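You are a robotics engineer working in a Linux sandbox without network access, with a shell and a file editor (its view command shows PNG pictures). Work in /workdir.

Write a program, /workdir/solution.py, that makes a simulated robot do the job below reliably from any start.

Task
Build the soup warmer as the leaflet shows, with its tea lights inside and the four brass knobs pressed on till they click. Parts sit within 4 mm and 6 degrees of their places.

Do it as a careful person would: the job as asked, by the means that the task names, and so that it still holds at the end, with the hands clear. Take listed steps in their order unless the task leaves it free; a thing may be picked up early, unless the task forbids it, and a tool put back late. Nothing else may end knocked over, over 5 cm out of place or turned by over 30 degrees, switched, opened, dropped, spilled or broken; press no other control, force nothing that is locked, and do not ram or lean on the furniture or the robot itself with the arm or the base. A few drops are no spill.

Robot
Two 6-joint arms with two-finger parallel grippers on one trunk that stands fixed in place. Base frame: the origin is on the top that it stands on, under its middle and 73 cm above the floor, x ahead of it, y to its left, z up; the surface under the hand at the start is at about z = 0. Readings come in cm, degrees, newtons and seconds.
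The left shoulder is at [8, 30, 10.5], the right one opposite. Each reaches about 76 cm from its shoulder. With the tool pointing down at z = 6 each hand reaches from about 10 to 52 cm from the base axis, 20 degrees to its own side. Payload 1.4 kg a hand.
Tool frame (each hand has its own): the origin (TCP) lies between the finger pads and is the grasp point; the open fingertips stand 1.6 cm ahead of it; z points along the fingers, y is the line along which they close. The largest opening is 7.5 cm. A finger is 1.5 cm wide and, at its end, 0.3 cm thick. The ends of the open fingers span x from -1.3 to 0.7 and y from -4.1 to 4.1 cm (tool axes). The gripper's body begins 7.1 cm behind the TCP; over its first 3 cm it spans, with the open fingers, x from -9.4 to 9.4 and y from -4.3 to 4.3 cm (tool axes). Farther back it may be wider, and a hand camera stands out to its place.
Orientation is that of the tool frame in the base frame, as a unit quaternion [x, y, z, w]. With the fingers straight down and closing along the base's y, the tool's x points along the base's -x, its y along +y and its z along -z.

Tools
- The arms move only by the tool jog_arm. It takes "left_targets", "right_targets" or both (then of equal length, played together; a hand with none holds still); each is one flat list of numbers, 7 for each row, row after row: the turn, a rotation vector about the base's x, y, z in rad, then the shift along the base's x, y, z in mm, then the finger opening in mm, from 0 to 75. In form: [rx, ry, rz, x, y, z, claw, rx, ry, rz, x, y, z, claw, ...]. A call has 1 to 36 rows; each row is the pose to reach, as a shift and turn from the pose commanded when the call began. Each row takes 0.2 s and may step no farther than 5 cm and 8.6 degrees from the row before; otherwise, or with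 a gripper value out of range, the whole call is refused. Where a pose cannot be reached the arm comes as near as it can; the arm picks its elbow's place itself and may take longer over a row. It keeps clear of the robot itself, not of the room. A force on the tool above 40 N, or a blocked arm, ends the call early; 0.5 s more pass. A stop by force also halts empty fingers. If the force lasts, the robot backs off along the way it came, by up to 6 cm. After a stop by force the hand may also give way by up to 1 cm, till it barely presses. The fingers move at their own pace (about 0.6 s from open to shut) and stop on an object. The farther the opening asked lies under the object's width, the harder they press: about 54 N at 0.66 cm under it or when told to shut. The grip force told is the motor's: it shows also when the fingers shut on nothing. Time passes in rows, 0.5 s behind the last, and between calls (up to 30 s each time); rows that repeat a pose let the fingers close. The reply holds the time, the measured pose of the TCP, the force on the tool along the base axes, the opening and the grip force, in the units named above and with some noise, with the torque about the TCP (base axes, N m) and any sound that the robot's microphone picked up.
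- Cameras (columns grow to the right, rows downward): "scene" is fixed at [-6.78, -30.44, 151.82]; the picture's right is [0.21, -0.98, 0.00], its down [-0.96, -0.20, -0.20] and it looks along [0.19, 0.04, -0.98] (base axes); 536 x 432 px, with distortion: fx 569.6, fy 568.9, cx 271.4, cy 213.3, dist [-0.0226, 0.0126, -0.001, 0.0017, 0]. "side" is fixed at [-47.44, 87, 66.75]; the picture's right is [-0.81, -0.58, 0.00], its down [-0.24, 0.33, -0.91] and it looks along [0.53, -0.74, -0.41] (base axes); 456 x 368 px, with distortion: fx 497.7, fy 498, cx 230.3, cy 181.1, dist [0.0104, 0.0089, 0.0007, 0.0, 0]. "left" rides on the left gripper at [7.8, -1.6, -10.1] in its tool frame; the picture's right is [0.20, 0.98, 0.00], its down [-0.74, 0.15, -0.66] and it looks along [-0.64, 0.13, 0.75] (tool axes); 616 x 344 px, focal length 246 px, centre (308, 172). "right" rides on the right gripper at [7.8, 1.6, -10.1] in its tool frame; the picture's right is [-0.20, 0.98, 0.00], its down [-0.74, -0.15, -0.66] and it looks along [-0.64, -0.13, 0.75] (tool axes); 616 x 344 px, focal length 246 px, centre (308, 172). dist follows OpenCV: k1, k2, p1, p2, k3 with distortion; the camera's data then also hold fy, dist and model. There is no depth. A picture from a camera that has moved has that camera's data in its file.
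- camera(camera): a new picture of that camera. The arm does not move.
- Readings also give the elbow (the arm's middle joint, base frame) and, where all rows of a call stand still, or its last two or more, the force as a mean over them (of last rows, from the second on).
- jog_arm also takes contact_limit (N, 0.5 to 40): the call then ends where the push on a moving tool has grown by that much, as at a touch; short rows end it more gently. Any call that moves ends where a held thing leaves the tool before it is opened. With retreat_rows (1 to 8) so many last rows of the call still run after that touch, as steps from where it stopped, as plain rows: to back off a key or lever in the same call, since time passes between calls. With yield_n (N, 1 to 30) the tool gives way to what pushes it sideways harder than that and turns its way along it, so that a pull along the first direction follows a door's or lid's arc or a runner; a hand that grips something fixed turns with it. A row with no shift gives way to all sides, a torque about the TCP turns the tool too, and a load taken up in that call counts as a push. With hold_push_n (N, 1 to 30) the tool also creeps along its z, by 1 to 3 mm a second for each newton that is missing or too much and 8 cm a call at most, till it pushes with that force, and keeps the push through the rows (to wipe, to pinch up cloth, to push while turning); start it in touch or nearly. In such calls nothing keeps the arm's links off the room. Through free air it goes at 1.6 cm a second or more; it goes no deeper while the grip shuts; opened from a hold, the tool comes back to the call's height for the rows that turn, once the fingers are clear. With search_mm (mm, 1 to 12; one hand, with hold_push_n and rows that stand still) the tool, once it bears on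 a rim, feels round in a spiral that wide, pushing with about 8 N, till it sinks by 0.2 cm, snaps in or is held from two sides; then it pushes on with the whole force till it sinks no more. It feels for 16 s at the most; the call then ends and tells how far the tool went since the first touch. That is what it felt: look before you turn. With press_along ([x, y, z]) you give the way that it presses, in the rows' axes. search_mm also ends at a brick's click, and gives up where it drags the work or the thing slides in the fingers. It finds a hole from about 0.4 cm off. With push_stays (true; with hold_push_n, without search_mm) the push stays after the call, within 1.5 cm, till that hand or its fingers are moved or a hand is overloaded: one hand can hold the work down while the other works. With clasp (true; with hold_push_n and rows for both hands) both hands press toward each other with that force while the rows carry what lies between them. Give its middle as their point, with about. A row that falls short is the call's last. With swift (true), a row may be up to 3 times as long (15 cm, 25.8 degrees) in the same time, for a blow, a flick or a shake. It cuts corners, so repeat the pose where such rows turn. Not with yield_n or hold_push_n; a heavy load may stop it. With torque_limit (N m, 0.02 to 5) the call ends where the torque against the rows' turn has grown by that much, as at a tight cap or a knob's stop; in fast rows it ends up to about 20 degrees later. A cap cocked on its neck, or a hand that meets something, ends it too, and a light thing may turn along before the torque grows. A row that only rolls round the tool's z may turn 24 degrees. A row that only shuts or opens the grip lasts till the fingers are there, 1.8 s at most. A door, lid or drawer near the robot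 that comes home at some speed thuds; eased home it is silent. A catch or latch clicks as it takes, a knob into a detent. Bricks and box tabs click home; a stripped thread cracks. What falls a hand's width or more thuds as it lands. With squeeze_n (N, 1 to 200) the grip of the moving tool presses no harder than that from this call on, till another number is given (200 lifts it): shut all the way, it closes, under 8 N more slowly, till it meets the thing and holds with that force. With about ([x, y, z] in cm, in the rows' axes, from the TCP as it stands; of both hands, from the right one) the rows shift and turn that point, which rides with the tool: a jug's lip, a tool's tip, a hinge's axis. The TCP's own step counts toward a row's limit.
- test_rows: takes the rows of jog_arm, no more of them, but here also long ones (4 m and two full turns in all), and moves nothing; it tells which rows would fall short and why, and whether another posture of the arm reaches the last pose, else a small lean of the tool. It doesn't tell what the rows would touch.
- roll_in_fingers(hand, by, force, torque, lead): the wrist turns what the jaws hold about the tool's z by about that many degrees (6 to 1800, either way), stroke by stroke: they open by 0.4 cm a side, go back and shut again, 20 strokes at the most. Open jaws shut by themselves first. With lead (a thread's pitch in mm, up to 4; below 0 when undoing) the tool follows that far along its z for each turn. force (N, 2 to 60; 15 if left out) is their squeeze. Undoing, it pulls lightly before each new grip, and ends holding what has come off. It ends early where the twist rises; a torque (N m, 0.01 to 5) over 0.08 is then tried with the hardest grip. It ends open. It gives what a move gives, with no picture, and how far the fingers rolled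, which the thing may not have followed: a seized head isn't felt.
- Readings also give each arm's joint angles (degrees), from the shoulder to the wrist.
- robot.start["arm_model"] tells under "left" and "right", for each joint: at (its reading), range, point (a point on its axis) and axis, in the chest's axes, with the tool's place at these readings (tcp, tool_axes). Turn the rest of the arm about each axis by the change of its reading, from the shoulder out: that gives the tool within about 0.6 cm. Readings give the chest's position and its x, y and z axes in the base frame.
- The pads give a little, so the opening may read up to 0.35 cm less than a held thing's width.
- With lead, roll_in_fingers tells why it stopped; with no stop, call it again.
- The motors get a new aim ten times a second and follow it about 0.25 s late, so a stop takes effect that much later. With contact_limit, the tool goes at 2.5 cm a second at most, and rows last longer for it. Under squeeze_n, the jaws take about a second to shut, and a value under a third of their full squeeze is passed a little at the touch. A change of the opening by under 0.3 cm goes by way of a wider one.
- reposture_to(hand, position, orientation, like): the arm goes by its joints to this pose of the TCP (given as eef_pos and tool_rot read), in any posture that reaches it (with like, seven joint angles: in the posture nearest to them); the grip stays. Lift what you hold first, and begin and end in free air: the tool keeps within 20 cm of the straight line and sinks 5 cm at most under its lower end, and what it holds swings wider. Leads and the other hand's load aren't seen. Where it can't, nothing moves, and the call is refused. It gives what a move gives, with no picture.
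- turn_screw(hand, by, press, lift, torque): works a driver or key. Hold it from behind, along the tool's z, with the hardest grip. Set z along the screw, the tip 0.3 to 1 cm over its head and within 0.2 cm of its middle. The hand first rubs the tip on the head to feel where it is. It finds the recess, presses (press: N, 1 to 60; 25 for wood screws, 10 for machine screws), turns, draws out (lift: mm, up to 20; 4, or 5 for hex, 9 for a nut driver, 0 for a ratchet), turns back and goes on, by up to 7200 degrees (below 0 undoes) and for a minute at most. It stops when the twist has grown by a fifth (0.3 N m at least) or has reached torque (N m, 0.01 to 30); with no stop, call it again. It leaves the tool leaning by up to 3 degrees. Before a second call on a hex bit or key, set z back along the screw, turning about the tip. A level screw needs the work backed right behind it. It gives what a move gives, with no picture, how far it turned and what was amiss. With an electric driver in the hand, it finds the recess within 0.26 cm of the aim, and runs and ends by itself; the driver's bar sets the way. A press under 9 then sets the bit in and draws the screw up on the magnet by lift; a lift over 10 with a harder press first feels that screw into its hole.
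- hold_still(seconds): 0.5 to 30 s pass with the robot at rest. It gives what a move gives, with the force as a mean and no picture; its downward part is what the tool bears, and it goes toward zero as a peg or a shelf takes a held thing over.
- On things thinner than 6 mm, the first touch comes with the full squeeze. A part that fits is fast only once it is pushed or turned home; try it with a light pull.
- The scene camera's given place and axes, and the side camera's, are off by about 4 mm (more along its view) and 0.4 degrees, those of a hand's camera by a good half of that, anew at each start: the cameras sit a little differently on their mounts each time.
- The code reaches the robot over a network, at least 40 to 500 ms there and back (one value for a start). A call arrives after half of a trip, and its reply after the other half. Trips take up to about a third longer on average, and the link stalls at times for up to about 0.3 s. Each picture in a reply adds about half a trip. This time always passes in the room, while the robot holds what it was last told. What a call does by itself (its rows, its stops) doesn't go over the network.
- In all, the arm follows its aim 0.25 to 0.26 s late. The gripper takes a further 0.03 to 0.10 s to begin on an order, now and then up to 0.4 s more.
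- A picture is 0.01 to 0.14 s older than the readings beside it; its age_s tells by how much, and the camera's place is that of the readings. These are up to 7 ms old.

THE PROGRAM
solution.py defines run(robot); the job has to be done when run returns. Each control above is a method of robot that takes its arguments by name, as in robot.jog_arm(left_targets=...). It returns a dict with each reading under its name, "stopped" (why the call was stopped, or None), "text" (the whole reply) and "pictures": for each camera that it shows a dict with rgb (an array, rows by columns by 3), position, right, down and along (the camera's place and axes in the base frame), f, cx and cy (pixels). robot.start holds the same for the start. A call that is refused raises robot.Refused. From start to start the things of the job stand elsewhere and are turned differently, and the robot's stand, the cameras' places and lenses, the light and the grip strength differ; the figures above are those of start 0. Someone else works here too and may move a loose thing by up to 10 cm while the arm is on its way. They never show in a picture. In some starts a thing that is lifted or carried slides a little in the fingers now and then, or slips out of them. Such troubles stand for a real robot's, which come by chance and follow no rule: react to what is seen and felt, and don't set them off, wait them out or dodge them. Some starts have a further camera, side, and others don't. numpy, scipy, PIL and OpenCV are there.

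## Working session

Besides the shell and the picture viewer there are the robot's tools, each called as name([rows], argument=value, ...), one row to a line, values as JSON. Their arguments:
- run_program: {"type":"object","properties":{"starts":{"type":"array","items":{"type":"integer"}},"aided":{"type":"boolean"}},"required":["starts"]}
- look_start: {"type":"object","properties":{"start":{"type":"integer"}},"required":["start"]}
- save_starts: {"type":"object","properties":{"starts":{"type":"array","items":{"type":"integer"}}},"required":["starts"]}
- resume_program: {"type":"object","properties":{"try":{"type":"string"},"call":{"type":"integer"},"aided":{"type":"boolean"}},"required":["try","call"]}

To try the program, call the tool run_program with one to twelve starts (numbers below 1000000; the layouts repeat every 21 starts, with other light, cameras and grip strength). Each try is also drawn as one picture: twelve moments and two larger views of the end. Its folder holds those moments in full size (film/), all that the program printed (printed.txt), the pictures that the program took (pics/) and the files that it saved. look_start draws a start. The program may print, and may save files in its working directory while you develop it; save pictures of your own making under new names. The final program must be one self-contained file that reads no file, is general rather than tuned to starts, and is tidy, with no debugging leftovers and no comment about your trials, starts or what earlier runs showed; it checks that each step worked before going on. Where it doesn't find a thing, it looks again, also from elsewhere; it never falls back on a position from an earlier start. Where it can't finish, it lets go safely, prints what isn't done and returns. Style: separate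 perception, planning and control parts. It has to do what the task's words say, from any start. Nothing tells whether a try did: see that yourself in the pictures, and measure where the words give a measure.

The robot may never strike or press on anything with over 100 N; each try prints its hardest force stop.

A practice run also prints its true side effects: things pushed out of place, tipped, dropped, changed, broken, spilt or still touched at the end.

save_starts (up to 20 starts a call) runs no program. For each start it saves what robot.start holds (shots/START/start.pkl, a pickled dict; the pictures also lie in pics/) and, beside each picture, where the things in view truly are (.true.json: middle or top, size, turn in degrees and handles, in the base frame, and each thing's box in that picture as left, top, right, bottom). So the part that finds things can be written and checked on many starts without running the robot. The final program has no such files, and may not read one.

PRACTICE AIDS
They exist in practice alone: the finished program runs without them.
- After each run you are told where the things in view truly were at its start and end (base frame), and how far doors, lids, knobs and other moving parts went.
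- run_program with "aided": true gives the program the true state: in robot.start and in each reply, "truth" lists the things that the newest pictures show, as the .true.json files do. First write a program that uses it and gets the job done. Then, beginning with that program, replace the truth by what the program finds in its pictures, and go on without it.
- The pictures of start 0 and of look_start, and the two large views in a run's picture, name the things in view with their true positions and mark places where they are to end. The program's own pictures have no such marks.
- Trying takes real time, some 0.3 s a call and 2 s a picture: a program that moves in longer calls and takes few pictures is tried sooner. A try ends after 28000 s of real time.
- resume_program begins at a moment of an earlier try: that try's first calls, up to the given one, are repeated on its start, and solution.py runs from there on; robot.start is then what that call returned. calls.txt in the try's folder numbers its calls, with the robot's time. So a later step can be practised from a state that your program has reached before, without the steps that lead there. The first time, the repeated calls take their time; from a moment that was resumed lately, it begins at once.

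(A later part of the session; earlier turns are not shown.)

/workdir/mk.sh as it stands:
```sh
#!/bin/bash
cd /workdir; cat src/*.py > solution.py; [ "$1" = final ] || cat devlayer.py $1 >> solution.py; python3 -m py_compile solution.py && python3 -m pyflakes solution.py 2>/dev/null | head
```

```bash
cd /workdir && cat devlayer.py show.py dev.py devworld.py t_plan.py tab.py; ls runs; nproc; free -g
```

```text
# ---------------- development layer ----------------
import pickle,time,traceback,sys
np.set_printoptions(precision=2,suppress=True,linewidth=200)
_L={'calls':[],'fits':[],'notes':[],'states':[]}; _quiet=[0]; _job=[None]; _out=open('trace.txt','w',buffering=1)
_names={id(v):k for k,v in list(globals().items()) if isinstance(v,Shape)}
def _t(*a): print(f"[{len(_L['calls'])} {_L.get('time',0):.0f}s]",*a,file=_out)
def note(tag,*a):
    a=[np.r_[x[:3]*10,x[3:]/DEG].round(1) if isinstance(x,np.ndarray) and x.shape==(6,) else x for x in a]; _t('   .',tag,*a)
class _Robot:
    def __init__(s,r): s.r=r; s.start=r.start; _L['start']={k:v for k,v in r.start.items() if k!='pictures'}
    def __getattr__(s,n):
        if n in('Refused',): return getattr(s.r,n)
        if n.startswith('__'): raise AttributeError(n)
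        def f(**k):
            r=getattr(s.r,n)(**k); e={a:b for a,b in r.items() if a!='pictures'}; _L['calls'].append((n,k,e)); _L['time']=r.get('time_s',_L.get('time',0))
            if 'truth' in r: _L['truth']=r['truth']
            if n=='camera':
                for c,p in r['pictures'].items(): p['id']=(len(_L['calls']),c); e['picture']={a:b for a,b in p.items() if a!='rgb'}
            else:
                x=[l[:200] for l in r['text'].split('\n') if not l.startswith(('time','left_','right_','chest','left joints','right joints'))]
                o={a:b for a,b in k.items() if 'targets' not in a}
                if x or o or r['stopped']:
                    h='left' if 'left_targets' in k else 'right'; _t('   |',o,x,'STOP '+str(r['stopped']) if r['stopped'] else '',r.get(h+'_force'),r.get(h+'_grip_width'),r.get(h+'_finger_force'))
            return r
        return f
_vi=View.__init__
def _vinit(s,p,*a,**k): _vi(s,p,*a,**k); s.id=p.get('id')
View.__init__=_vinit
_fit=fit
def _pv(v): return (v.id,v.frame,cv2.imencode('.png',v.covered)[1])
def _logfit(shape,guess,views,spread,reach,hiders,F,axes=None):
    _L['fits'].append(dict(n=len(_L['calls']),shape=_names[id(shape)],guess=guess,spread=spread,reach=reach,hiders=[(_names[id(a)],b) for a,b in hiders],F=tuple(F),axes=axes,views=[_pv(v) for v in views]))
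    g=gap(guess,F.frame); _t(f"   f{len(_L['fits'])-1}",_names[id(shape)],f"sup {F.support:.2f} n{F.count} d{F.doubt*10:.1f} at",F.frame[:3,3],f"T{tilt_of(F.frame)/DEG:.0f} moved",np.r_[g[:3]*10,g[3:]/DEG].round(1))
def fit(shape,guess,views,spread,reach,hiders=(),axes=None):
    F=_fit(shape,guess,views,spread,reach,hiders,axes)
    if not _quiet[0]: _logfit(shape,guess,views,spread,reach,hiders,F,axes)
    return F
_fr=fit_round
def fit_round(thing,views,world):
    _quiet[0]+=1; F=_fr(thing,views,world); _quiet[0]-=1; _logfit(thing.kind.shape,thing.frame,views,None,None,world.hiders(thing),F); return F
def _d(x):
    if isinstance(x,Thing): return f"{x.kind.name}{x.frame[:3,3].round(1)}T{tilt_of(x.frame)/DEG:.0f}{x.examined[:1]}"
    if isinstance(x,Move): return f"{x.hand} {_d(x.thing)} c{x.cost:.1f} ->{x.index} {x.place[:3,3].round(1)}T{tilt_of(x.place)/DEG:.0f} pitch{angle_between((x.pick@x.grip)[:3,2],-UP)/DEG:.0f}"
    if isinstance(x,(Load,)): return x.kind.name
    if isinstance(x,Kind): return x.name
    if isinstance(x,Arm): return x.hand
    return str(x)[:40]
_TN={'candle cup':'cup','tea light':'tea light','long flower tile':'long tile','short flower tile':'short tile','warmer grate':'grate','brass corner knob':'knob','warmer base':'base'}
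def _tr(kind,place):
    c=[t for t in _L.get('truth',[]) if _TN.get(t['name'])==kind]
    if not c: return ''
    t=min(c,key=lambda t:norm(np.array(t['centre'])-place)); return f"truth {t['centre']} y{t['yaw']} T{t['tilt']}"
_KN={id(v):k for k,v in list(globals().items()) if isinstance(v,Kind)}
def _ws(w): return dict(base=w.base,middle=w.middle,boards=list(w.boards),fixtures=[(_names[id(a)],b) for a,b in w.fixtures],loose=[(_KN[id(t.kind)],t.frame,t.examined,t.lift) for t in w.loose],seated=[(_KN[id(k)],i,f) for (k,i),f in w.seated.items()])
_ca=Chart.add
def _cadd(s,view,trust): _L.setdefault('chart',[]).append((len(_L['calls']),_pv(view),trust,_ws(s.world),_L.get('truth'))); return _ca(s,view,trust)
Chart.add=_cadd
_bi=Builder.__init__
def _binit(s,r): _bi(s,r); _job[0]=s
Builder.__init__=_binit
def _wrap(C,n):
    f=getattr(C,n)
    def g(s,*a,**k):
        j=_job[0]; w=j.world; kind=j.load and j.load.kind
        if n in('advance','travel'): _L['states'].append((len(_L['calls']),n,_ws(w),{h:l.values for h,l in j.crew.limbs.items()},dict(j.planner.rests),(a[0].hand,a[0].joints,a[1],a[2]) if n=='travel' else _KN[id(a[0])]))
        else: _t(n,*[_d(x) for x in a if not isinstance(x,(np.ndarray,View))])
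        try: return f(s,*a,**k)
        except Trouble as e:
            if not hasattr(e,'told'): e.told=1; _t('  TROUBLE',e); _L['notes'].append(f"{len(_L['calls'])} {str(e)[:60]}")
            raise
        finally:
            if n in('survey','calibrate') and w.base is not None: _t('   base',w.base[:3,3],round(yaw_of(w.base)/DEG,1),_tr('base',w.base[:3,3]),[round(r[0]/DEG) for r in j.planner.rests.values()],*map(_d,w.loose))
            if n=='calibrate':
                for l in j.crew.limbs.values(): _t('   cal',l.hand,len(l.sightings),'rms',np.sqrt(np.mean(l.misfits(w.base)**2)).round(2),l.offsets/DEG,l.values[12:15],l.values[18:21])
            if n in('examine','search'): k0=getattr(a[0],'kind',a[0]); _t('   ->',_tr(k0.name,a[0].frame[:3,3]) if n=='examine' else '',*[_d(t)+(f'{t.lift:+.2f}' if t.examined else '') for t in w.loose if t.kind is k0])
            if n=='seat': _t('   ->',_tr(kind.name,w.seat(kind,a[0])[:3,3]),_tr('base',w.base[:3,3]))
    setattr(C,n,g)
for _C in (Crew,Scout,Builder):
  for _n in ('survey','calibrate','examine','pick','seat','set_down','search','recover','miss','advance','travel','nudge','relocate'):
    if _n in vars(_C): _wrap(_C,_n)
_run=run
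def run(robot):
    t0=time.process_time()
    try: _run(_Robot(robot))
    except Exception: e=traceback.format_exc(); _t(e); print(e.strip().split('\n')[-1][-100:])
    finally:
        pickle.dump(_L,open('log.pkl','wb')); w=_job[0].world
        print('seated',len(w.seated),'calls',len(_L['calls']),'time',_L.get('time'),'cpu',round(time.process_time()-t0),'|',' | '.join(_L['notes'])[:240])
# show.py run fitnumbers... [r=radius] [c=cols] [s=scale]
exec(open('/workdir/dev.py').read())
def load(run): return pickle.load(open(f'runs/{run}/log.pkl','rb'))
def view_of(run,L,v):
    (n,c),frame,cov=v; off=L.get('offset',0); fs=sorted(glob.glob(f'runs/{run}/pics/*_{c}.png'),key=lambda f:int(f.split('/')[-1].split('_')[0]))
    fs=[f for f in fs if int(f.split('/')[-1].split('_')[0])>0]; ks=[i+1 for i,x in enumerate(L['calls']) if x[0]=='camera' and x[1]['camera']==c]
    p=dict(L['calls'][n-1][2]['picture']); p['rgb']=cv2.imread(fs[len(fs)-len(ks)+ks.index(n)])[:,:,::-1].copy(); V=View(p); V.frame=frame; V.covered=cv2.imdecode(cov,0); return V
def parts(run,L,i):
    f=L['fits'][i]; return f,globals()[f['shape']],[view_of(run,L,v) for v in f['views']],[(globals()[a],b) for a,b in f['hiders']]
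if __name__=='__main__' and sys.argv[0].endswith('show.py'):
    o=dict(a.split('=') for a in sys.argv[1:] if '=' in a); ims=[]; r=int(o.get('r',60)); sc=float(o.get('s',2.5))
    for a in [a for a in sys.argv[1:] if '=' not in a]:
        if 'start' in a: run=a; L=load(run); continue
        f,S,V,H=parts(run,L,int(a)); F=f['F'][0]
        for v in V: ims.append(label(draw(v,[(S,F)] if 'raw' not in o else [],around(v,F[:3,3],r) if r else None,sc,float(o.get('g',.8)),H),f"{a} {f['shape']} {f['F'][1]:.2f}"))
    sheet(ims,int(o.get('c',4)))
import glob,pickle,time,sys,json
for f in sorted(glob.glob('/workdir/src/*.py')): exec(compile(open(f).read(),f,'exec'))
from grid import crop
np.set_printoptions(precision=2,suppress=True,linewidth=170)
def draw(view,items,box=None,sc=2,g=.7,hiders=()):
    h,w=view.covered.shape; box=box or (0,0,w,h); pad=200
    im=view.colours[:,:,::-1].clip(0,255).astype(np.uint8).copy()
    cs,_=cv2.findContours(view.covered,cv2.RETR_LIST,cv2.CHAIN_APPROX_NONE); cv2.drawContours(im,cs,-1,(255,120,0),1)
    im=cv2.copyMakeBorder(im,pad,pad,pad,pad,0); b=[int(x)+pad for x in box]
    c=crop(im,b,sc,g,0)
    for shape,frame in items:
        P=carry(frame,shape.outline(carry(inverse(frame),view.eye),1/view.focal[0])[0])
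        if len(P):
          for u,v in view.project(P[view.sees(P,hiders)]): cv2.circle(c,(int((u-int(box[0])+.5)*sc),int((v-int(box[1])+.5)*sc)),1 if sc>2.5 else 0,(0,255,0),-1)
    return c
def around(view,p,r):
    u=np.clip(view.project(np.array(p)[None])[0],0,view.covered.shape[::-1]).astype(int); return (u[0]-r,u[1]-r,u[0]+r,u[1]+r)
def sheet(ims,cols,out='v/a.png'):
    H=max(i.shape[0] for i in ims);W=max(i.shape[1] for i in ims); M=np.zeros(((len(ims)+cols-1)//cols*H,cols*W,3),np.uint8)
    for k,i in enumerate(ims): M[k//cols*H:k//cols*H+i.shape[0],k%cols*W:k%cols*W+i.shape[1]]=i
    cv2.imwrite(out,M)
def label(im,t): cv2.putText(im,t,(2,12),0,.42,(255,0,0)); return im
KIND_OF={'candle cup':CUPS,'tea light':LIGHTS,'long flower tile':LONG_TILES,'short flower tile':SHORT_TILES,'warmer grate':GRATES,'brass corner knob':KNOBS}
def true_world(T,limbs,w=None):
    w=w or World([l.chain.foot for l in limbs.values()]); get=lambda n:[t for t in T if t['name']==n]
    b=get('warmer base')[0]; w.base=pose(b['centre'][:2]+[0],yaw=b['yaw']*DEG)
    g=get('warmer grate')[0]; tl=sorted(get('long flower tile'),key=lambda t:t['centre'][0])[0]
    rack=pose(tl['centre'],yaw=tl['yaw']*DEG)
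    w.boards=[pose([t['centre'][0]-6,t['centre'][1],0],yaw=t['yaw']*DEG) for t in (g,tl)]
    w.fixtures+=[(LEAFLET,pose([g['centre'][0]+9.5,(g['centre'][1]+tl['centre'][1])/2,0],LEAFLET_LEAN)),(CLIPS,rack)]
    for t in T:
        if t['name'] not in KIND_OF: continue
        k=KIND_OF[t['name']]; c=np.array(t['centre'],float); F=pose(c,yaw=t['yaw']*DEG)
        if k.round:
            c[2]-=.05+.1*(k is LIGHTS); d=t['yaw']*DEG
            if 0<t['tilt']<60:
                B=min(w.boards,key=lambda B:apart(B,F)); l=carry(inverse(B),c); i=abs(l[:2]).argmax(); v=B[:3,i]*np.sign(l[i]); d=math.atan2(v[1],v[0])
            F=pose(c,turn([0,t['tilt']*DEG,0]),yaw=d)
        w.loose.append(Thing(k,F))
    return w
exec(open('dev.py').read()); exec(open('devworld.py').read())
from tab import truth
for s in range(int(sys.argv[1]),int(sys.argv[2])):
    st=pickle.load(open(f'shots/{s}/start.pkl','rb')); limbs={h:Limb(h,Chain(st['arm_model'][h],np.array([0,0,10.5]))) for h in HANDS}
    w=true_world(truth(s),limbs); P=Planner(limbs,w); t0=time.time(); out=[]; Q={h:REST for h in HANDS}
    def go(h,T,balls,wo=None):
        q=limbs[h].solve(T)[0]; p=P.path(h,Q[h],q,balls,wo); Q[h]=q
        if p is None: out.append('NOPATH')
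    for k in BUILD_ORDER:
        out.append('|')
        for n in range(12):
            idx=[i for i in range(len(k.seats)) if (k,i) not in w.seated]; th=[t for t in w.loose if t.kind is k]
            if not idx: break
            m=P.next_move(th,idx)
            if m:
                pt=lambda T:math.copysign(angle_between(T[:3,2],-UP),-T[2,0])/DEG; t,i=m.thing,m.index
                out.append(f"{m.hand[0]}{pt(m.pick@m.grip):.0f}"+(f">{pt(m.place@m.grip):.0f}({m.place[0,3]:.0f},{m.place[1,3]:.0f},T{tilt_of(m.place)/DEG:.0f})" if i is None else '')+(f"/{m.cost:.1f}" if m.cost>2.3 else ''))
                go(m.hand,raised(m.pick@m.grip,HOVER),hand_balls(m.hand,k.opening))
                go(m.hand,raised(m.place@m.grip,k.entry+2),np.vstack([hand_balls(m.hand,k.width),held_balls(k.shape,inverse(m.grip))]),t)
                if i is None:
                    t.frame=pointed(m.place,UP if tilt_of(m.place)<.5 else unit(m.place[:3,2]*(1,1,0))); continue
            else: t,i=th[0],idx[0]; out.append(f"X({t.frame[0,3]:.0f},{t.frame[1,3]:.0f},T{tilt_of(t.frame)/DEG:.0f})")
            w.loose.remove(t); w.seated[k,i]=k.seats[i]
    print(s,' '.join(out),f'{time.time()-t0:.0f}s')
import json,glob,pickle,sys
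def truth(s):
    out=[]
    for f in glob.glob(f'shots/{s}/pics/*.true.json'):
        for t in json.load(open(f))['things']:
            if not any(t['name']==o['name'] and t['centre']==o['centre'] for o in out): out.append(t)
    return out
if __name__=='__main__':
  for s in range(int(sys.argv[1]),int(sys.argv[2])):
    T=truth(s); d=pickle.load(open(f'shots/{s}/start.pkl','rb'))
    print('---',s,list(d['pictures']), d['chest position'])
    for n in ['warmer base','warmer grate','long flower tile','short flower tile','candle cup','tea light','brass corner knob']:
        print('  ',n[:12].ljust(12),' '.join(f"({t['centre'][0]:.0f},{t['centre'][1]:.0f},{t['centre'][2]}"+(f" y{t['yaw']:.0f}" if 'warmer' in n or 'tile' in n or t['tilt'] else '')+(f" T{t['tilt']}" if t['tilt'] else '')+")" for t in T if t['name']==n))
002_start1
004_start2
005_start2
006_start2
007_start1
007_start4
007_start7
007_start8
008_start2
009_start2
009_start4
009_start8
010_start2
010_start4
010_start8
2
               total        used        free      shared  buff/cache   available
Mem:               3           0           3           0           0           3
Swap:              0           0           0
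```

View /workdir/start0/pics/000_scene.png

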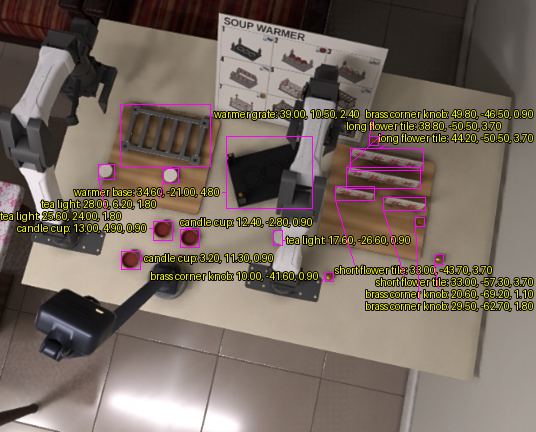

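View /workdir/start0/pics/000_side.png

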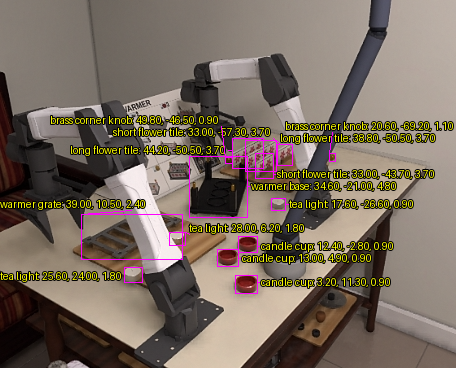

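```bash
cd /workdir && ./mk.sh
```

```text
(no output)
```

run_program(starts=[0,1,2,3,4,5,8,10,12,13], aided=true)

```text
start 0: the program ran to its end; ended at 386 s after 162 calls; force stops 0; side effects: none; picture: runs/011_start0/film.png
truly, at the start (base frame, cm): warmer base middle [34.6, -21.0, 4.8], turned 117.0 degrees; candle cup middle [3.2, 11.3, 0.9], turned -143.0 degrees; tea light middle [28.0, 6.2, 1.8], turned -43.0 degrees; candle cup middle [12.4, -2.8, 0.9], turned 93.0 degrees; tea light middle [17.6, -26.6, 0.9], turned -106.0 degrees; candle cup middle [13.0, 4.9, 0.9], turned 152.0 degrees; tea light middle [25.6, 24.0, 1.8], turned 24.0 degrees; long flower tile middle [44.2, -50.5, 3.7], turned -90.0 degrees; long flower tile middle [38.8, -50.5, 3.7], turned -90.0 degrees; short flower tile middle [33.0, -43.7, 3.7], turned -90.0 degrees; short flower tile middle [33.0, -57.3, 3.7], turned -90.0 degrees; warmer grate middle [39.0, 10.5, 2.4], turned -90.0 degrees; brass corner knob middle [20.6, -69.2, 1.1], turned -4.0 degrees; brass corner knob middle [10.0, -41.6, 0.9], turned -99.0 degrees; brass corner knob middle [49.8, -46.5, 0.9], turned 95.0 degrees; brass corner knob middle [29.5, -62.7, 1.8], turned 15.0 degrees
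truly, at the end (base frame, cm): warmer base middle [34.6, -21.0, 4.8], turned 117.0 degrees; candle cup middle [3.2, 11.3, 0.9], turned -143.0 degrees; tea light middle [28.0, 6.2, 1.8], turned -43.0 degrees; candle cup middle [34.6, -21.1, 2.7], turned 30.0 degrees; tea light middle [17.6, -26.6, 0.9], turned -106.0 degrees; candle cup middle [37.2, -26.4, 2.7], turned 58.0 degrees; tea light middle [25.6, 24.0, 1.8], turned 24.0 degrees; long flower tile middle [44.2, -50.5, 3.7], turned -90.0 degrees; long flower tile middle [38.8, -50.5, 3.7], turned -90.0 degrees; short flower tile middle [33.0, -43.7, 3.7], turned -90.0 degrees; short flower tile middle [33.0, -57.3, 3.7], turned -90.0 degrees; warmer grate middle [39.0, 10.5, 2.4], turned -90.0 degrees; brass corner knob middle [20.6, -69.2, 1.1], turned -4.0 degrees; brass corner knob middle [10.0, -41.6, 0.9], turned -99.0 degrees; brass corner knob middle [49.8, -46.5, 0.9], turned 95.0 degrees; brass corner knob middle [29.5, -62.7, 1.8], turned 15.0 degrees
<run_path>.Trouble: the right arm found no way to a place
seated 2 calls 162 time 386.4 cpu 89 | 104 the right arm found no way to a place | 105 the right arm found no way to a place | 109 the right arm found no way to a place | 161 the right arm found no way to a place

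start 1: the program ran to its end; ended at 1238 s after 505 calls; force stops 0; side effects: none; picture: runs/011_start1/film.png
truly, at the start (base frame, cm): warmer base middle [38.4, 20.1, 4.8], turned -90.0 degrees; candle cup middle [5.6, 59.8, 0.9], turned 49.0 degrees; tea light middle [12.4, 46.4, 0.9], turned 116.0 degrees; candle cup middle [14.5, 24.9, 0.9], turned -168.0 degrees; tea light middle [16.9, 67.9, 0.9], turned -2.0 degrees; candle cup middle [20.7, 49.3, 1.8], turned 124.0 degrees; tea light middle [18.7, 17.2, 0.9], turned 103.0 degrees; long flower tile middle [44.2, -10.5, 3.7], turned -90.0 degrees; long flower tile middle [38.8, -10.5, 3.7], turned -90.0 degrees; short flower tile middle [33.0, -3.7, 3.7], turned -90.0 degrees; short flower tile middle [33.0, -17.3, 3.7], turned -90.0 degrees; warmer grate middle [39.0, 50.5, 2.4], turned -90.0 degrees; brass corner knob middle [44.1, 6.5, 0.9], turned -151.0 degrees; brass corner knob middle [57.9, -10.9, 0.9], turned -133.0 degrees; brass corner knob middle [7.9, -0.2, 0.9], turned 60.0 degrees; brass corner knob middle [32.2, -25.5, 1.3], turned 128.0 degrees
truly, at the end (base frame, cm): warmer base middle [38.4, 20.1, 4.8], turned -90.0 degrees; candle cup middle [38.4, 20.1, 2.7], turned -56.0 degrees; tea light middle [38.5, 25.8, 3.1], turned 29.0 degrees; candle cup middle [38.5, 26.0, 2.7], turned 126.0 degrees; tea light middle [16.9, 67.9, 0.9], turned -2.0 degrees; candle cup middle [38.4, 14.1, 2.7], turned 19.0 degrees; tea light middle [18.7, 17.2, 0.9], turned 103.0 degrees; long flower tile middle [44.2, -10.5, 3.7], turned -90.0 degrees; long flower tile middle [38.8, -10.5, 3.7], turned -90.0 degrees; short flower tile middle [33.0, -3.7, 3.7], turned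 -90.0 degrees; short flower tile middle [33.0, -17.3, 3.7], turned -90.0 degrees; warmer grate middle [39.0, 50.5, 2.4], turned -90.0 degrees; brass corner knob middle [44.1, 6.5, 0.9], turned -151.0 degrees; brass corner knob middle [57.9, -10.9, 0.9], turned -133.0 degrees; brass corner knob middle [7.9, -0.2, 0.9], turned 60.0 degrees; brass corner knob middle [32.2, -25.5, 1.3], turned 128.0 degrees
<run_path>.Trouble: a tea light took too many tries
seated 4 calls 505 time 1237.5 cpu 337 |

start 2: the program ran to its end; ended at 1108 s after 577 calls; force stops 0; side effects: none; picture: runs/011_start2/film.png
truly, at the start (base frame, cm): warmer base middle [32.3, 2.2, 4.8], turned -87.0 degrees; candle cup middle [21.7, 40.4, 1.8], turned 83.0 degrees; tea light middle [25.4, 33.1, 1.8], turned 68.0 degrees; candle cup middle [36.2, 51.4, 0.9], turned -147.0 degrees; tea light middle [9.4, 13.3, 0.9], turned -9.0 degrees; candle cup middle [19.1, 22.5, 1.8], turned -32.0 degrees; tea light middle [16.5, -8.6, 0.9], turned -57.0 degrees; long flower tile middle [44.2, -30.5, 3.7], turned -90.0 degrees; long flower tile middle [38.8, -30.5, 3.7], turned -90.0 degrees; short flower tile middle [33.0, -23.7, 3.7], turned -90.0 degrees; short flower tile middle [33.0, -37.3, 3.7], turned -90.0 degrees; warmer grate middle [39.0, 30.5, 2.4], turned -90.0 degrees; brass corner knob middle [42.1, -17.1, 1.8], turned 78.0 degrees; brass corner knob middle [19.4, 8.4, 0.9], turned -148.0 degrees; brass corner knob middle [15.9, -1.3, 0.9], turned -15.0 degrees; brass corner knob middle [20.1, -45.7, 1.3], turned -170.0 degrees
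truly, at the end (base frame, cm): warmer base middle [32.3, 2.2, 4.8], turned -87.0 degrees; candle cup middle [32.3, 2.1, 2.7], turned 3.0 degrees; tea light middle [31.9, 8.1, 3.1], turned 12.0 degrees; candle cup middle [32.5, -3.8, 2.7], turned 141.0 degrees; tea light middle [32.4, 2.2, 3.1], turned -1.0 degrees; candle cup middle [31.9, 8.1, 2.7], turned -104.0 degrees; tea light middle [32.6, -3.9, 3.1], turned -70.0 degrees; long flower tile middle [44.2, -30.5, 3.7], turned -90.0 degrees; long flower tile middle [38.8, -30.5, 3.7], turned -90.0 degrees; short flower tile middle [33.0, -23.7, 3.7], turned -90.0 degrees; short flower tile middle [33.0, -37.3, 3.7], turned -90.0 degrees; warmer grate middle [39.0, 30.5, 2.4], turned -90.0 degrees; brass corner knob middle [42.1, -17.1, 1.8], turned 78.0 degrees; brass corner knob middle [19.4, 8.4, 0.9], turned -148.0 degrees; brass corner knob middle [15.9, -1.3, 0.9], turned -15.0 degrees; brass corner knob middle [20.1, -45.7, 1.3], turned -170.0 degrees
<run_path>.Trouble: a tea light took too many tries
seated 5 calls 577 time 1107.9 cpu 291 | 250 a cup does not go into its seat | 513 the left arm stopped in row 4 (left hand): the held thing le

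start 3: the program ran to its end; ended at 319 s after 187 calls; force stops 3, the hardest at 41 N; side effects: none; picture: runs/011_start3/film.png
truly, at the start (base frame, cm): warmer base middle [36.7, 21.1, 4.8], turned -74.0 degrees; candle cup middle [12.2, 42.0, 0.9], turned -82.0 degrees; tea light middle [27.0, 50.3, 1.8], turned 1.0 degrees; candle cup middle [20.7, 14.0, 0.9], turned -9.0 degrees; tea light middle [5.6, 48.2, 0.9], turned -160.0 degrees; candle cup middle [19.6, 69.2, 0.9], turned -49.0 degrees; tea light middle [30.4, 70.1, 0.9], turned 73.0 degrees; long flower tile middle [42.5, -9.3, 3.7], turned -91.0 degrees; long flower tile middle [37.1, -9.2, 3.7], turned -91.0 degrees; short flower tile middle [31.5, -2.2, 3.7], turned -91.0 degrees; short flower tile middle [31.1, -15.8, 3.7], turned -91.0 degrees; warmer grate middle [39.0, 50.5, 2.4], turned -90.0 degrees; brass corner knob middle [21.5, -29.8, 0.9], turned 32.0 degrees; brass corner knob middle [58.0, -2.9, 0.9], turned 29.0 degrees; brass corner knob middle [51.4, -10.6, 0.9], turned -86.0 degrees; brass corner knob middle [27.7, -1.9, 1.8], turned 89.0 degrees
truly, at the end (base frame, cm): warmer base middle [36.7, 21.1, 4.8], turned -74.0 degrees; candle cup middle [12.2, 42.0, 0.9], turned -82.0 degrees; tea light middle [27.0, 50.3, 1.8], turned 1.0 degrees; candle cup middle [36.8, 21.1, 2.7], turned 21.0 degrees; tea light middle [5.6, 48.2, 0.9], turned -160.0 degrees; candle cup middle [19.6, 69.4, 0.9], turned -53.0 degrees; tea light middle [30.4, 70.1, 0.9], turned 73.0 degrees; long flower tile middle [42.5, -9.3, 3.7], turned -91.0 degrees; long flower tile middle [37.1, -9.2, 3.7], turned -91.0 degrees; short flower tile middle [31.5, -2.2,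 3.7], turned -91.0 degrees; short flower tile middle [31.1, -15.8, 3.7], turned -91.0 degrees; warmer grate middle [39.0, 50.5, 2.4], turned -90.0 degrees; brass corner knob middle [21.5, -29.8, 0.9], turned 32.0 degrees; brass corner knob middle [58.0, -2.9, 0.9], turned 29.0 degrees; brass corner knob middle [51.4, -10.6, 0.9], turned -86.0 degrees; brass corner knob middle [27.7, -1.9, 1.8], turned 89.0 degrees
its limit at 40 N (the readings are from after the stop); the commanded pose is now the measured one
seated 0 calls 187 time 318.4 cpu 72 | 69 the left arm stopped in row 4 (left hand): the held thing le | 102 the left arm stopped in row 2 (left hand): the force on the  | 139 the left arm stopped in row 1 (left hand): the force on the  | 175 the left arm stopped in row 1 (left

start 4: the program ran to its end; ended at 270 s after 120 calls; force stops 0; side effects: none; picture: runs/011_start4/film.png
truly, at the start (base frame, cm): warmer base middle [33.0, -10.0, 4.8], turned -90.0 degrees; candle cup middle [12.5, 18.0, 0.9], turned -144.0 degrees; tea light middle [22.6, 20.2, 1.8], turned 139.0 degrees; candle cup middle [20.6, 1.5, 0.9], turned -36.0 degrees; tea light middle [35.0, 36.1, 1.3], turned -57.0 degrees; candle cup middle [25.1, 29.4, 1.8], turned 42.0 degrees; tea light middle [30.8, 5.0, 1.3], turned 90.0 degrees; long flower tile middle [44.2, -40.5, 3.7], turned -90.0 degrees; long flower tile middle [38.8, -40.5, 3.7], turned -90.0 degrees; short flower tile middle [33.0, -33.7, 3.7], turned -90.0 degrees; short flower tile middle [33.0, -47.3, 3.7], turned -90.0 degrees; warmer grate middle [39.0, 20.5, 2.4], turned -90.0 degrees; brass corner knob middle [14.4, -11.6, 0.9], turned -64.0 degrees; brass corner knob middle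 [15.1, -53.4, 0.9], turned -102.0 degrees; brass corner knob middle [32.3, -55.5, 1.3], turned 118.0 degrees; brass corner knob middle [42.0, -25.5, 1.3], turned -54.0 degrees
truly, at the end (base frame, cm): warmer base middle [33.0, -10.0, 4.8], turned -90.0 degrees; candle cup middle [12.5, 18.0, 0.9], turned -144.0 degrees; tea light middle [22.6, 20.2, 1.8], turned 139.0 degrees; candle cup middle [32.9, -10.0, 2.7], turned -141.0 degrees; tea light middle [35.0, 36.1, 1.3], turned -57.0 degrees; candle cup middle [32.9, -4.0, 2.7], turned -2.0 degrees; tea light middle [30.8, 5.0, 1.3], turned 90.0 degrees; long flower tile middle [44.2, -40.5, 3.7], turned -90.0 degrees; long flower tile middle [38.8, -40.5, 3.7], turned -90.0 degrees; short flower tile middle [33.0, -33.7, 3.7], turned -90.0 degrees; short flower tile middle [33.0, -47.3, 3.7], turned -90.0 degrees; warmer grate middle [39.0, 20.5, 2.4], turned -90.0 degrees; brass corner knob middle [14.4, -11.6, 0.9], turned -64.0 degrees; brass corner knob middle [15.1, -53.4, 0.9], turned -102.0 degrees; brass corner knob middle [32.3, -55.5, 1.3], turned 118.0 degrees; brass corner knob middle [42.0, -25.5, 1.3], turned -54.0 degrees
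<run_path>.Trouble: the right arm found no way to a place
seated 2 calls 120 time 269.6 cpu 64 | 113 the right arm found no way to a place | 115 the right arm found no way to a place | 117 the right arm found no way to a place | 119 the right arm found no way to a place

start 5: the program ran to its end; ended at 674 s after 265 calls; force stops 2, the hardest at 40 N; side effects: none; picture: runs/011_start5/film.png
truly, at the start (base frame, cm): warmer base middle [32.6, -21.6, 4.8], turned 6.0 degrees; candle cup middle [25.9, 18.1, 1.8], turned 158.0 degrees; tea light middle [15.6, -6.6, 0.9], turned 92.0 degrees; candle cup middle [21.2, 3.1, 1.8], turned 25.0 degrees; tea light middle [15.6, -15.5, 0.9], turned 159.0 degrees; candle cup middle [9.6, 1.3, 0.9], turned 142.0 degrees; tea light middle [15.0, 16.5, 0.9], turned 45.0 degrees; long flower tile middle [42.8, -50.2, 3.7], turned -93.0 degrees; long flower tile middle [37.4, -49.9, 3.7], turned -93.0 degrees; short flower tile middle [32.0, -42.8, 3.7], turned -93.0 degrees; short flower tile middle [31.2, -56.4, 3.7], turned -93.0 degrees; warmer grate middle [39.0, 10.5, 2.4], turned -90.0 degrees; brass corner knob middle [24.0, -59.2, 1.8], turned -123.0 degrees; brass corner knob middle [31.5, -68.5, 0.9], turned 108.0 degrees; brass corner knob middle [16.8, -26.8, 0.9], turned 98.0 degrees; brass corner knob middle [12.0, -49.5, 0.9], turned -54.0 degrees
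truly, at the end (base frame, cm): warmer base middle [32.6, -21.6, 4.8], turned 6.0 degrees; candle cup middle [26.7, -22.3, 2.7], turned 148.0 degrees; tea light middle [15.6, -6.6, 0.9], turned 92.0 degrees; candle cup middle [32.7, -21.7, 2.7], turned 2.0 degrees; tea light middle [15.6, -15.5, 0.9], turned 159.0 degrees; candle cup middle [38.4, -21.0, 2.7], turned -152.0 degrees; tea light middle [15.0, 16.5, 0.9], turned 45.0 degrees; long flower tile middle [42.8, -50.2, 3.7], turned -93.0 degrees; long flower tile middle [37.4, -49.9, 3.7], turned -93.0 degrees; short flower tile middle [32.0, -42.8, 3.7], turned -93.0 degrees; short flower tile middle [31.2, -56.4, 3.7], turned -93.0 degrees; warmer grate middle [39.0, 10.5, 2.4], turned -90.0 degrees; brass corner knob middle [24.0, -59.2, 1.8], turned -123.0 degrees; brass corner knob middle [31.5, -68.5, 0.9], turned 108.0 degrees; brass corner knob middle [16.8, -26.8, 0.9], turned 98.0 degrees; brass corner knob middle [12.0, -49.5, 0.9], turned -54.0 degrees
its limit at 40 N (the readings are from after the stop); the commanded pose is now the measured one
seated 3 calls 265 time 673.4 cpu 232 | 171 the left arm found no way to a place | 173 the left arm found no way to a place | 262 the right arm stopped in row 11 (right hand): the force on t | 264 the right arm stopped in row 4 (right hand): the force on th

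start 8: the program ran to its end; ended at 1636 s after 956 calls; force stops 0; side effects: none; picture: runs/011_start8/film.png
truly, at the start (base frame, cm): warmer base middle [34.3, -5.4, 4.8], turned -89.0 degrees; candle cup middle [19.7, 4.9, 0.9], turned -25.0 degrees; tea light middle [-0.3, 11.3, 0.9], turned 89.0 degrees; candle cup middle [19.6, 46.3, 0.9], turned 26.0 degrees; tea light middle [7.4, 10.3, 0.9], turned -64.0 degrees; candle cup middle [22.5, -11.2, 0.9], turned 74.0 degrees; tea light middle [39.1, 9.5, 0.9], turned -1.0 degrees; long flower tile middle [39.2, -35.5, 3.7], turned -90.0 degrees; long flower tile middle [33.8, -35.5, 3.7], turned -90.0 degrees; short flower tile middle [28.0, -28.7, 3.7], turned -90.0 degrees; short flower tile middle [28.0, -42.3, 3.7], turned -90.0 degrees; warmer grate middle [34.0, 25.5, 2.4], turned -90.0 degrees; brass corner knob middle [43.1, -34.4, 1.3], turned 131.0 degrees; brass corner knob middle [14.2, -24.6, 1.8], turned -140.0 degrees; brass corner knob middle [20.0, -52.9, 0.9], turned -24.0 degrees; brass corner knob middle [8.8, -43.3, 1.1], turned -93.0 degrees
truly, at the end (base frame, cm): warmer base middle [34.3, -5.4, 4.8], turned -89.0 degrees; candle cup middle [34.2, -5.5, 2.7], turned -57.0 degrees; tea light middle [34.2, -5.5, 3.1], turned -104.0 degrees; candle cup middle [34.1, 0.6, 2.7], turned -77.0 degrees; tea light middle [34.3, -11.4, 3.1], turned -63.0 degrees; candle cup middle [34.4, -11.4, 2.7], turned 152.0 degrees; tea light middle [34.2, 0.7, 3.1], turned 44.0 degrees; long flower tile middle [39.2, -35.5, 3.7], turned -90.0 degrees; long flower tile middle [33.8, -35.5, 3.7], turned -90.0 degrees; short flower tile middle [28.0, -28.7, 3.7], turned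 -90.0 degrees; short flower tile middle [28.0, -42.3, 3.7], turned -90.0 degrees; warmer grate middle [34.0, 25.5, 2.4], turned -90.0 degrees; brass corner knob middle [43.1, -34.4, 1.3], turned 131.0 degrees; brass corner knob middle [14.2, -24.6, 1.8], turned -140.0 degrees; brass corner knob middle [20.0, -52.9, 0.9], turned -24.0 degrees; brass corner knob middle [8.8, -43.3, 1.1], turned -93.0 degrees
<run_path>.Trouble: a tea light took too many tries
seated 6 calls 956 time 1635.9 cpu 289 | 699 the left arm found no way to a place

start 10: the program ran to its end; ended at 1110 s after 614 calls; force stops 1, the hardest at 42 N; side effects: none; picture: runs/011_start10/film.png
truly, at the start (base frame, cm): warmer base middle [33.0, 20.0, 4.8], turned -90.0 degrees; candle cup middle [27.6, 47.3, 1.8], turned -105.0 degrees; tea light middle [36.1, 72.4, 0.9], turned 95.0 degrees; candle cup middle [10.7, 45.6, 0.9], turned -39.0 degrees; tea light middle [22.3, 30.3, 0.9], turned 3.0 degrees; candle cup middle [15.7, 18.8, 0.9], turned 5.0 degrees; tea light middle [7.4, 65.0, 0.9], turned 158.0 degrees; long flower tile middle [41.2, -12.6, 3.7], turned -93.0 degrees; long flower tile middle [35.8, -12.3, 3.7], turned -93.0 degrees; short flower tile middle [30.4, -5.2, 3.7], turned -93.0 degrees; short flower tile middle [29.6, -18.7, 3.7], turned -93.0 degrees; warmer grate middle [39.0, 50.5, 2.4], turned -90.0 degrees; brass corner knob middle [44.5, 22.7, 0.9], turned -148.0 degrees; brass corner knob middle [23.3, 4.4, 0.9], turned -13.0 degrees; brass corner knob middle [45.0, 13.2, 0.9], turned 178.0 degrees; brass corner knob middle [19.4, 10.1, 0.9], turned -48.0 degrees
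truly, at the end (base frame, cm): warmer base middle [33.5, 19.6, 4.8], turned -93.0 degrees; candle cup middle [33.5, 19.7, 2.7], turned -168.0 degrees; tea light middle [33.1, 13.8, 3.1], turned 6.0 degrees; candle cup middle [33.7, 25.5, 2.7], turned -77.0 degrees; tea light middle [33.7, 25.3, 3.1], turned -124.0 degrees; candle cup middle [33.2, 13.7, 2.7], turned -30.0 degrees; tea light middle [33.4, 19.6, 3.1], turned 35.0 degrees; long flower tile middle [21.6, 20.8, 0.3], turned -85.0 degrees; long flower tile middle [38.9, 19.3, 4.6], turned -93.0 degrees; short flower tile middle [32.9, 9.6, 4.6], turned -3.0 degrees; short flower tile middle [33.9, 29.5, 4.6], turned -3.0 degrees; warmer grate middle [38.9, 50.5, 2.4], turned -90.0 degrees; brass corner knob middle [44.5, 22.7, 0.9], turned -148.0 degrees; brass corner knob middle [23.3, 4.4, 0.9], turned -13.0 degrees; brass corner knob middle [45.0, 13.2, 0.9], turned 178.0 degrees; brass corner knob middle [19.4, 10.1, 0.9], turned -48.0 degrees
<run_path>.Trouble: a grate lies where it cannot be gripped
seated 10 calls 614 time 1109.8 cpu 229 | 56 the left arm stopped in row 9 (left hand): the held thing le | 225 the left arm stopped in row 4 (left hand): the held thing le | 450 the left arm stopped in row 9 (left hand): the force on the  | 611 a grate lies where it cannot be grip

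start 12: the program ran to its end; ended at 813 s after 434 calls; force stops 0; side effects: none; picture: runs/011_start12/film.png
truly, at the start (base frame, cm): warmer base middle [35.1, 17.7, 4.8], turned -93.0 degrees; candle cup middle [29.2, 71.6, 0.9], turned 152.0 degrees; tea light middle [25.1, 40.2, 1.8], turned -64.0 degrees; candle cup middle [13.6, 52.7, 0.9], turned 43.0 degrees; tea light middle [11.9, 43.9, 0.9], turned -104.0 degrees; candle cup middle [17.0, 28.8, 0.9], turned -106.0 degrees; tea light middle [12.2, 14.3, 0.9], turned 134.0 degrees; long flower tile middle [43.9, -10.4, 3.7], turned -89.0 degrees; long flower tile middle [38.5, -10.5, 3.7], turned -89.0 degrees; short flower tile middle [32.6, -3.8, 3.7], turned -89.0 degrees; short flower tile middle [32.8, -17.4, 3.7], turned -89.0 degrees; warmer grate middle [39.0, 50.5, 2.4], turned -90.0 degrees; brass corner knob middle [8.8, -7.0, 0.9], turned 47.0 degrees; brass corner knob middle [13.5, 2.8, 0.9], turned -44.0 degrees; brass corner knob middle [28.5, -14.8, 1.8], turned 29.0 degrees; brass corner knob middle [14.3, -6.8, 0.9], turned 78.0 degrees
truly, at the end (base frame, cm): warmer base middle [35.1, 17.7, 4.8], turned -93.0 degrees; candle cup middle [35.4, 23.8, 2.7], turned 44.0 degrees; tea light middle [35.3, 23.8, 3.1], turned -141.0 degrees; candle cup middle [35.0, 17.7, 2.7], turned -51.0 degrees; tea light middle [34.9, 17.9, 3.1], turned -167.0 degrees; candle cup middle [34.8, 11.7, 2.7], turned -96.0 degrees; tea light middle [34.7, 11.6, 3.1], turned 139.0 degrees; long flower tile middle [44.1, -10.4, 3.7], turned -89.0 degrees; long flower tile middle [39.2, -10.1, 5.3], turned -87.0 degrees; short flower tile middle [32.6, -3.8, 3.7], turned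 -89.0 degrees; short flower tile middle [32.9, -17.4, 3.7], turned -89.0 degrees; warmer grate middle [39.0, 50.5, 2.4], turned -90.0 degrees; brass corner knob middle [8.8, -7.0, 0.9], turned 47.0 degrees; brass corner knob middle [13.5, 2.8, 0.9], turned -44.0 degrees; brass corner knob middle [28.5, -14.8, 1.8], turned 29.0 degrees; brass corner knob middle [14.3, -6.8, 0.9], turned 78.0 degrees
<run_path>.Trouble: the left arm found no way to a place
seated 6 calls 434 time 813.1 cpu 205 | 350 the right arm found no way to a place | 363 the right arm found no way to a place | 421 a pose is out of reach | 434 the left arm found no way to a place

start 13: the program ran to its end; ended at 1048 s after 483 calls; force stops 0; side effects: none; picture: runs/011_start13/film.png
truly, at the start (base frame, cm): warmer base middle [35.6, -20.9, 4.8], turned -100.0 degrees; candle cup middle [20.5, -16.0, 0.9], turned -147.0 degrees; tea light middle [21.6, 25.0, 1.6], turned -61.0 degrees; candle cup middle [28.2, 10.5, 1.8], turned -90.0 degrees; tea light middle [9.0, 1.3, 0.9], turned 161.0 degrees; candle cup middle [25.7, -2.9, 1.8], turned 141.0 degrees; tea light middle [9.6, 11.4, 0.9], turned -154.0 degrees; long flower tile middle [44.2, -50.5, 3.7], turned -90.0 degrees; long flower tile middle [38.8, -50.5, 3.7], turned -90.0 degrees; short flower tile middle [33.0, -43.7, 3.7], turned -90.0 degrees; short flower tile middle [33.0, -57.3, 3.7], turned -90.0 degrees; warmer grate middle [39.0, 10.5, 2.4], turned -90.0 degrees; brass corner knob middle [25.8, -63.0, 1.8], turned -20.0 degrees; brass corner knob middle [32.2, -65.6, 1.3], turned 23.0 degrees; brass corner knob middle [58.3, -47.6, 0.9], turned 37.0 degrees; brass corner knob middle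 [20.9, -62.7, 1.8], turned -5.0 degrees
truly, at the end (base frame, cm): warmer base middle [35.6, -20.9, 4.8], turned -100.0 degrees; candle cup middle [35.6, -21.0, 2.7], turned -172.0 degrees; tea light middle [21.6, 25.0, 1.6], turned -61.0 degrees; candle cup middle [34.6, -26.9, 2.7], turned -119.0 degrees; tea light middle [34.7, -27.0, 3.1], turned 115.0 degrees; candle cup middle [36.5, -15.1, 2.7], turned 145.0 degrees; tea light middle [35.5, -21.1, 3.1], turned 136.0 degrees; long flower tile middle [44.2, -50.5, 3.7], turned -90.0 degrees; long flower tile middle [38.8, -50.5, 3.7], turned -90.0 degrees; short flower tile middle [33.0, -43.7, 3.7], turned -90.0 degrees; short flower tile middle [33.0, -57.3, 3.7], turned -90.0 degrees; warmer grate middle [39.0, 10.5, 2.4], turned -90.0 degrees; brass corner knob middle [25.8, -63.0, 1.8], turned -20.0 degrees; brass corner knob middle [32.2, -65.6, 1.3], turned 23.0 degrees; brass corner knob middle [58.3, -47.6, 0.9], turned 37.0 degrees; brass corner knob middle [20.9, -62.7, 1.8], turned -5.0 degrees
<run_path>.Trouble: a tea light lies where it cannot be gripped
seated 5 calls 483 time 1047.9 cpu 281 | 480 a tea light lies where it cannot be gripped | 481 a tea light lies where it cannot be gripped | 482 a tea light lies where it cannot be gripped | 483 a tea light lies where it cannot be gripped
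```

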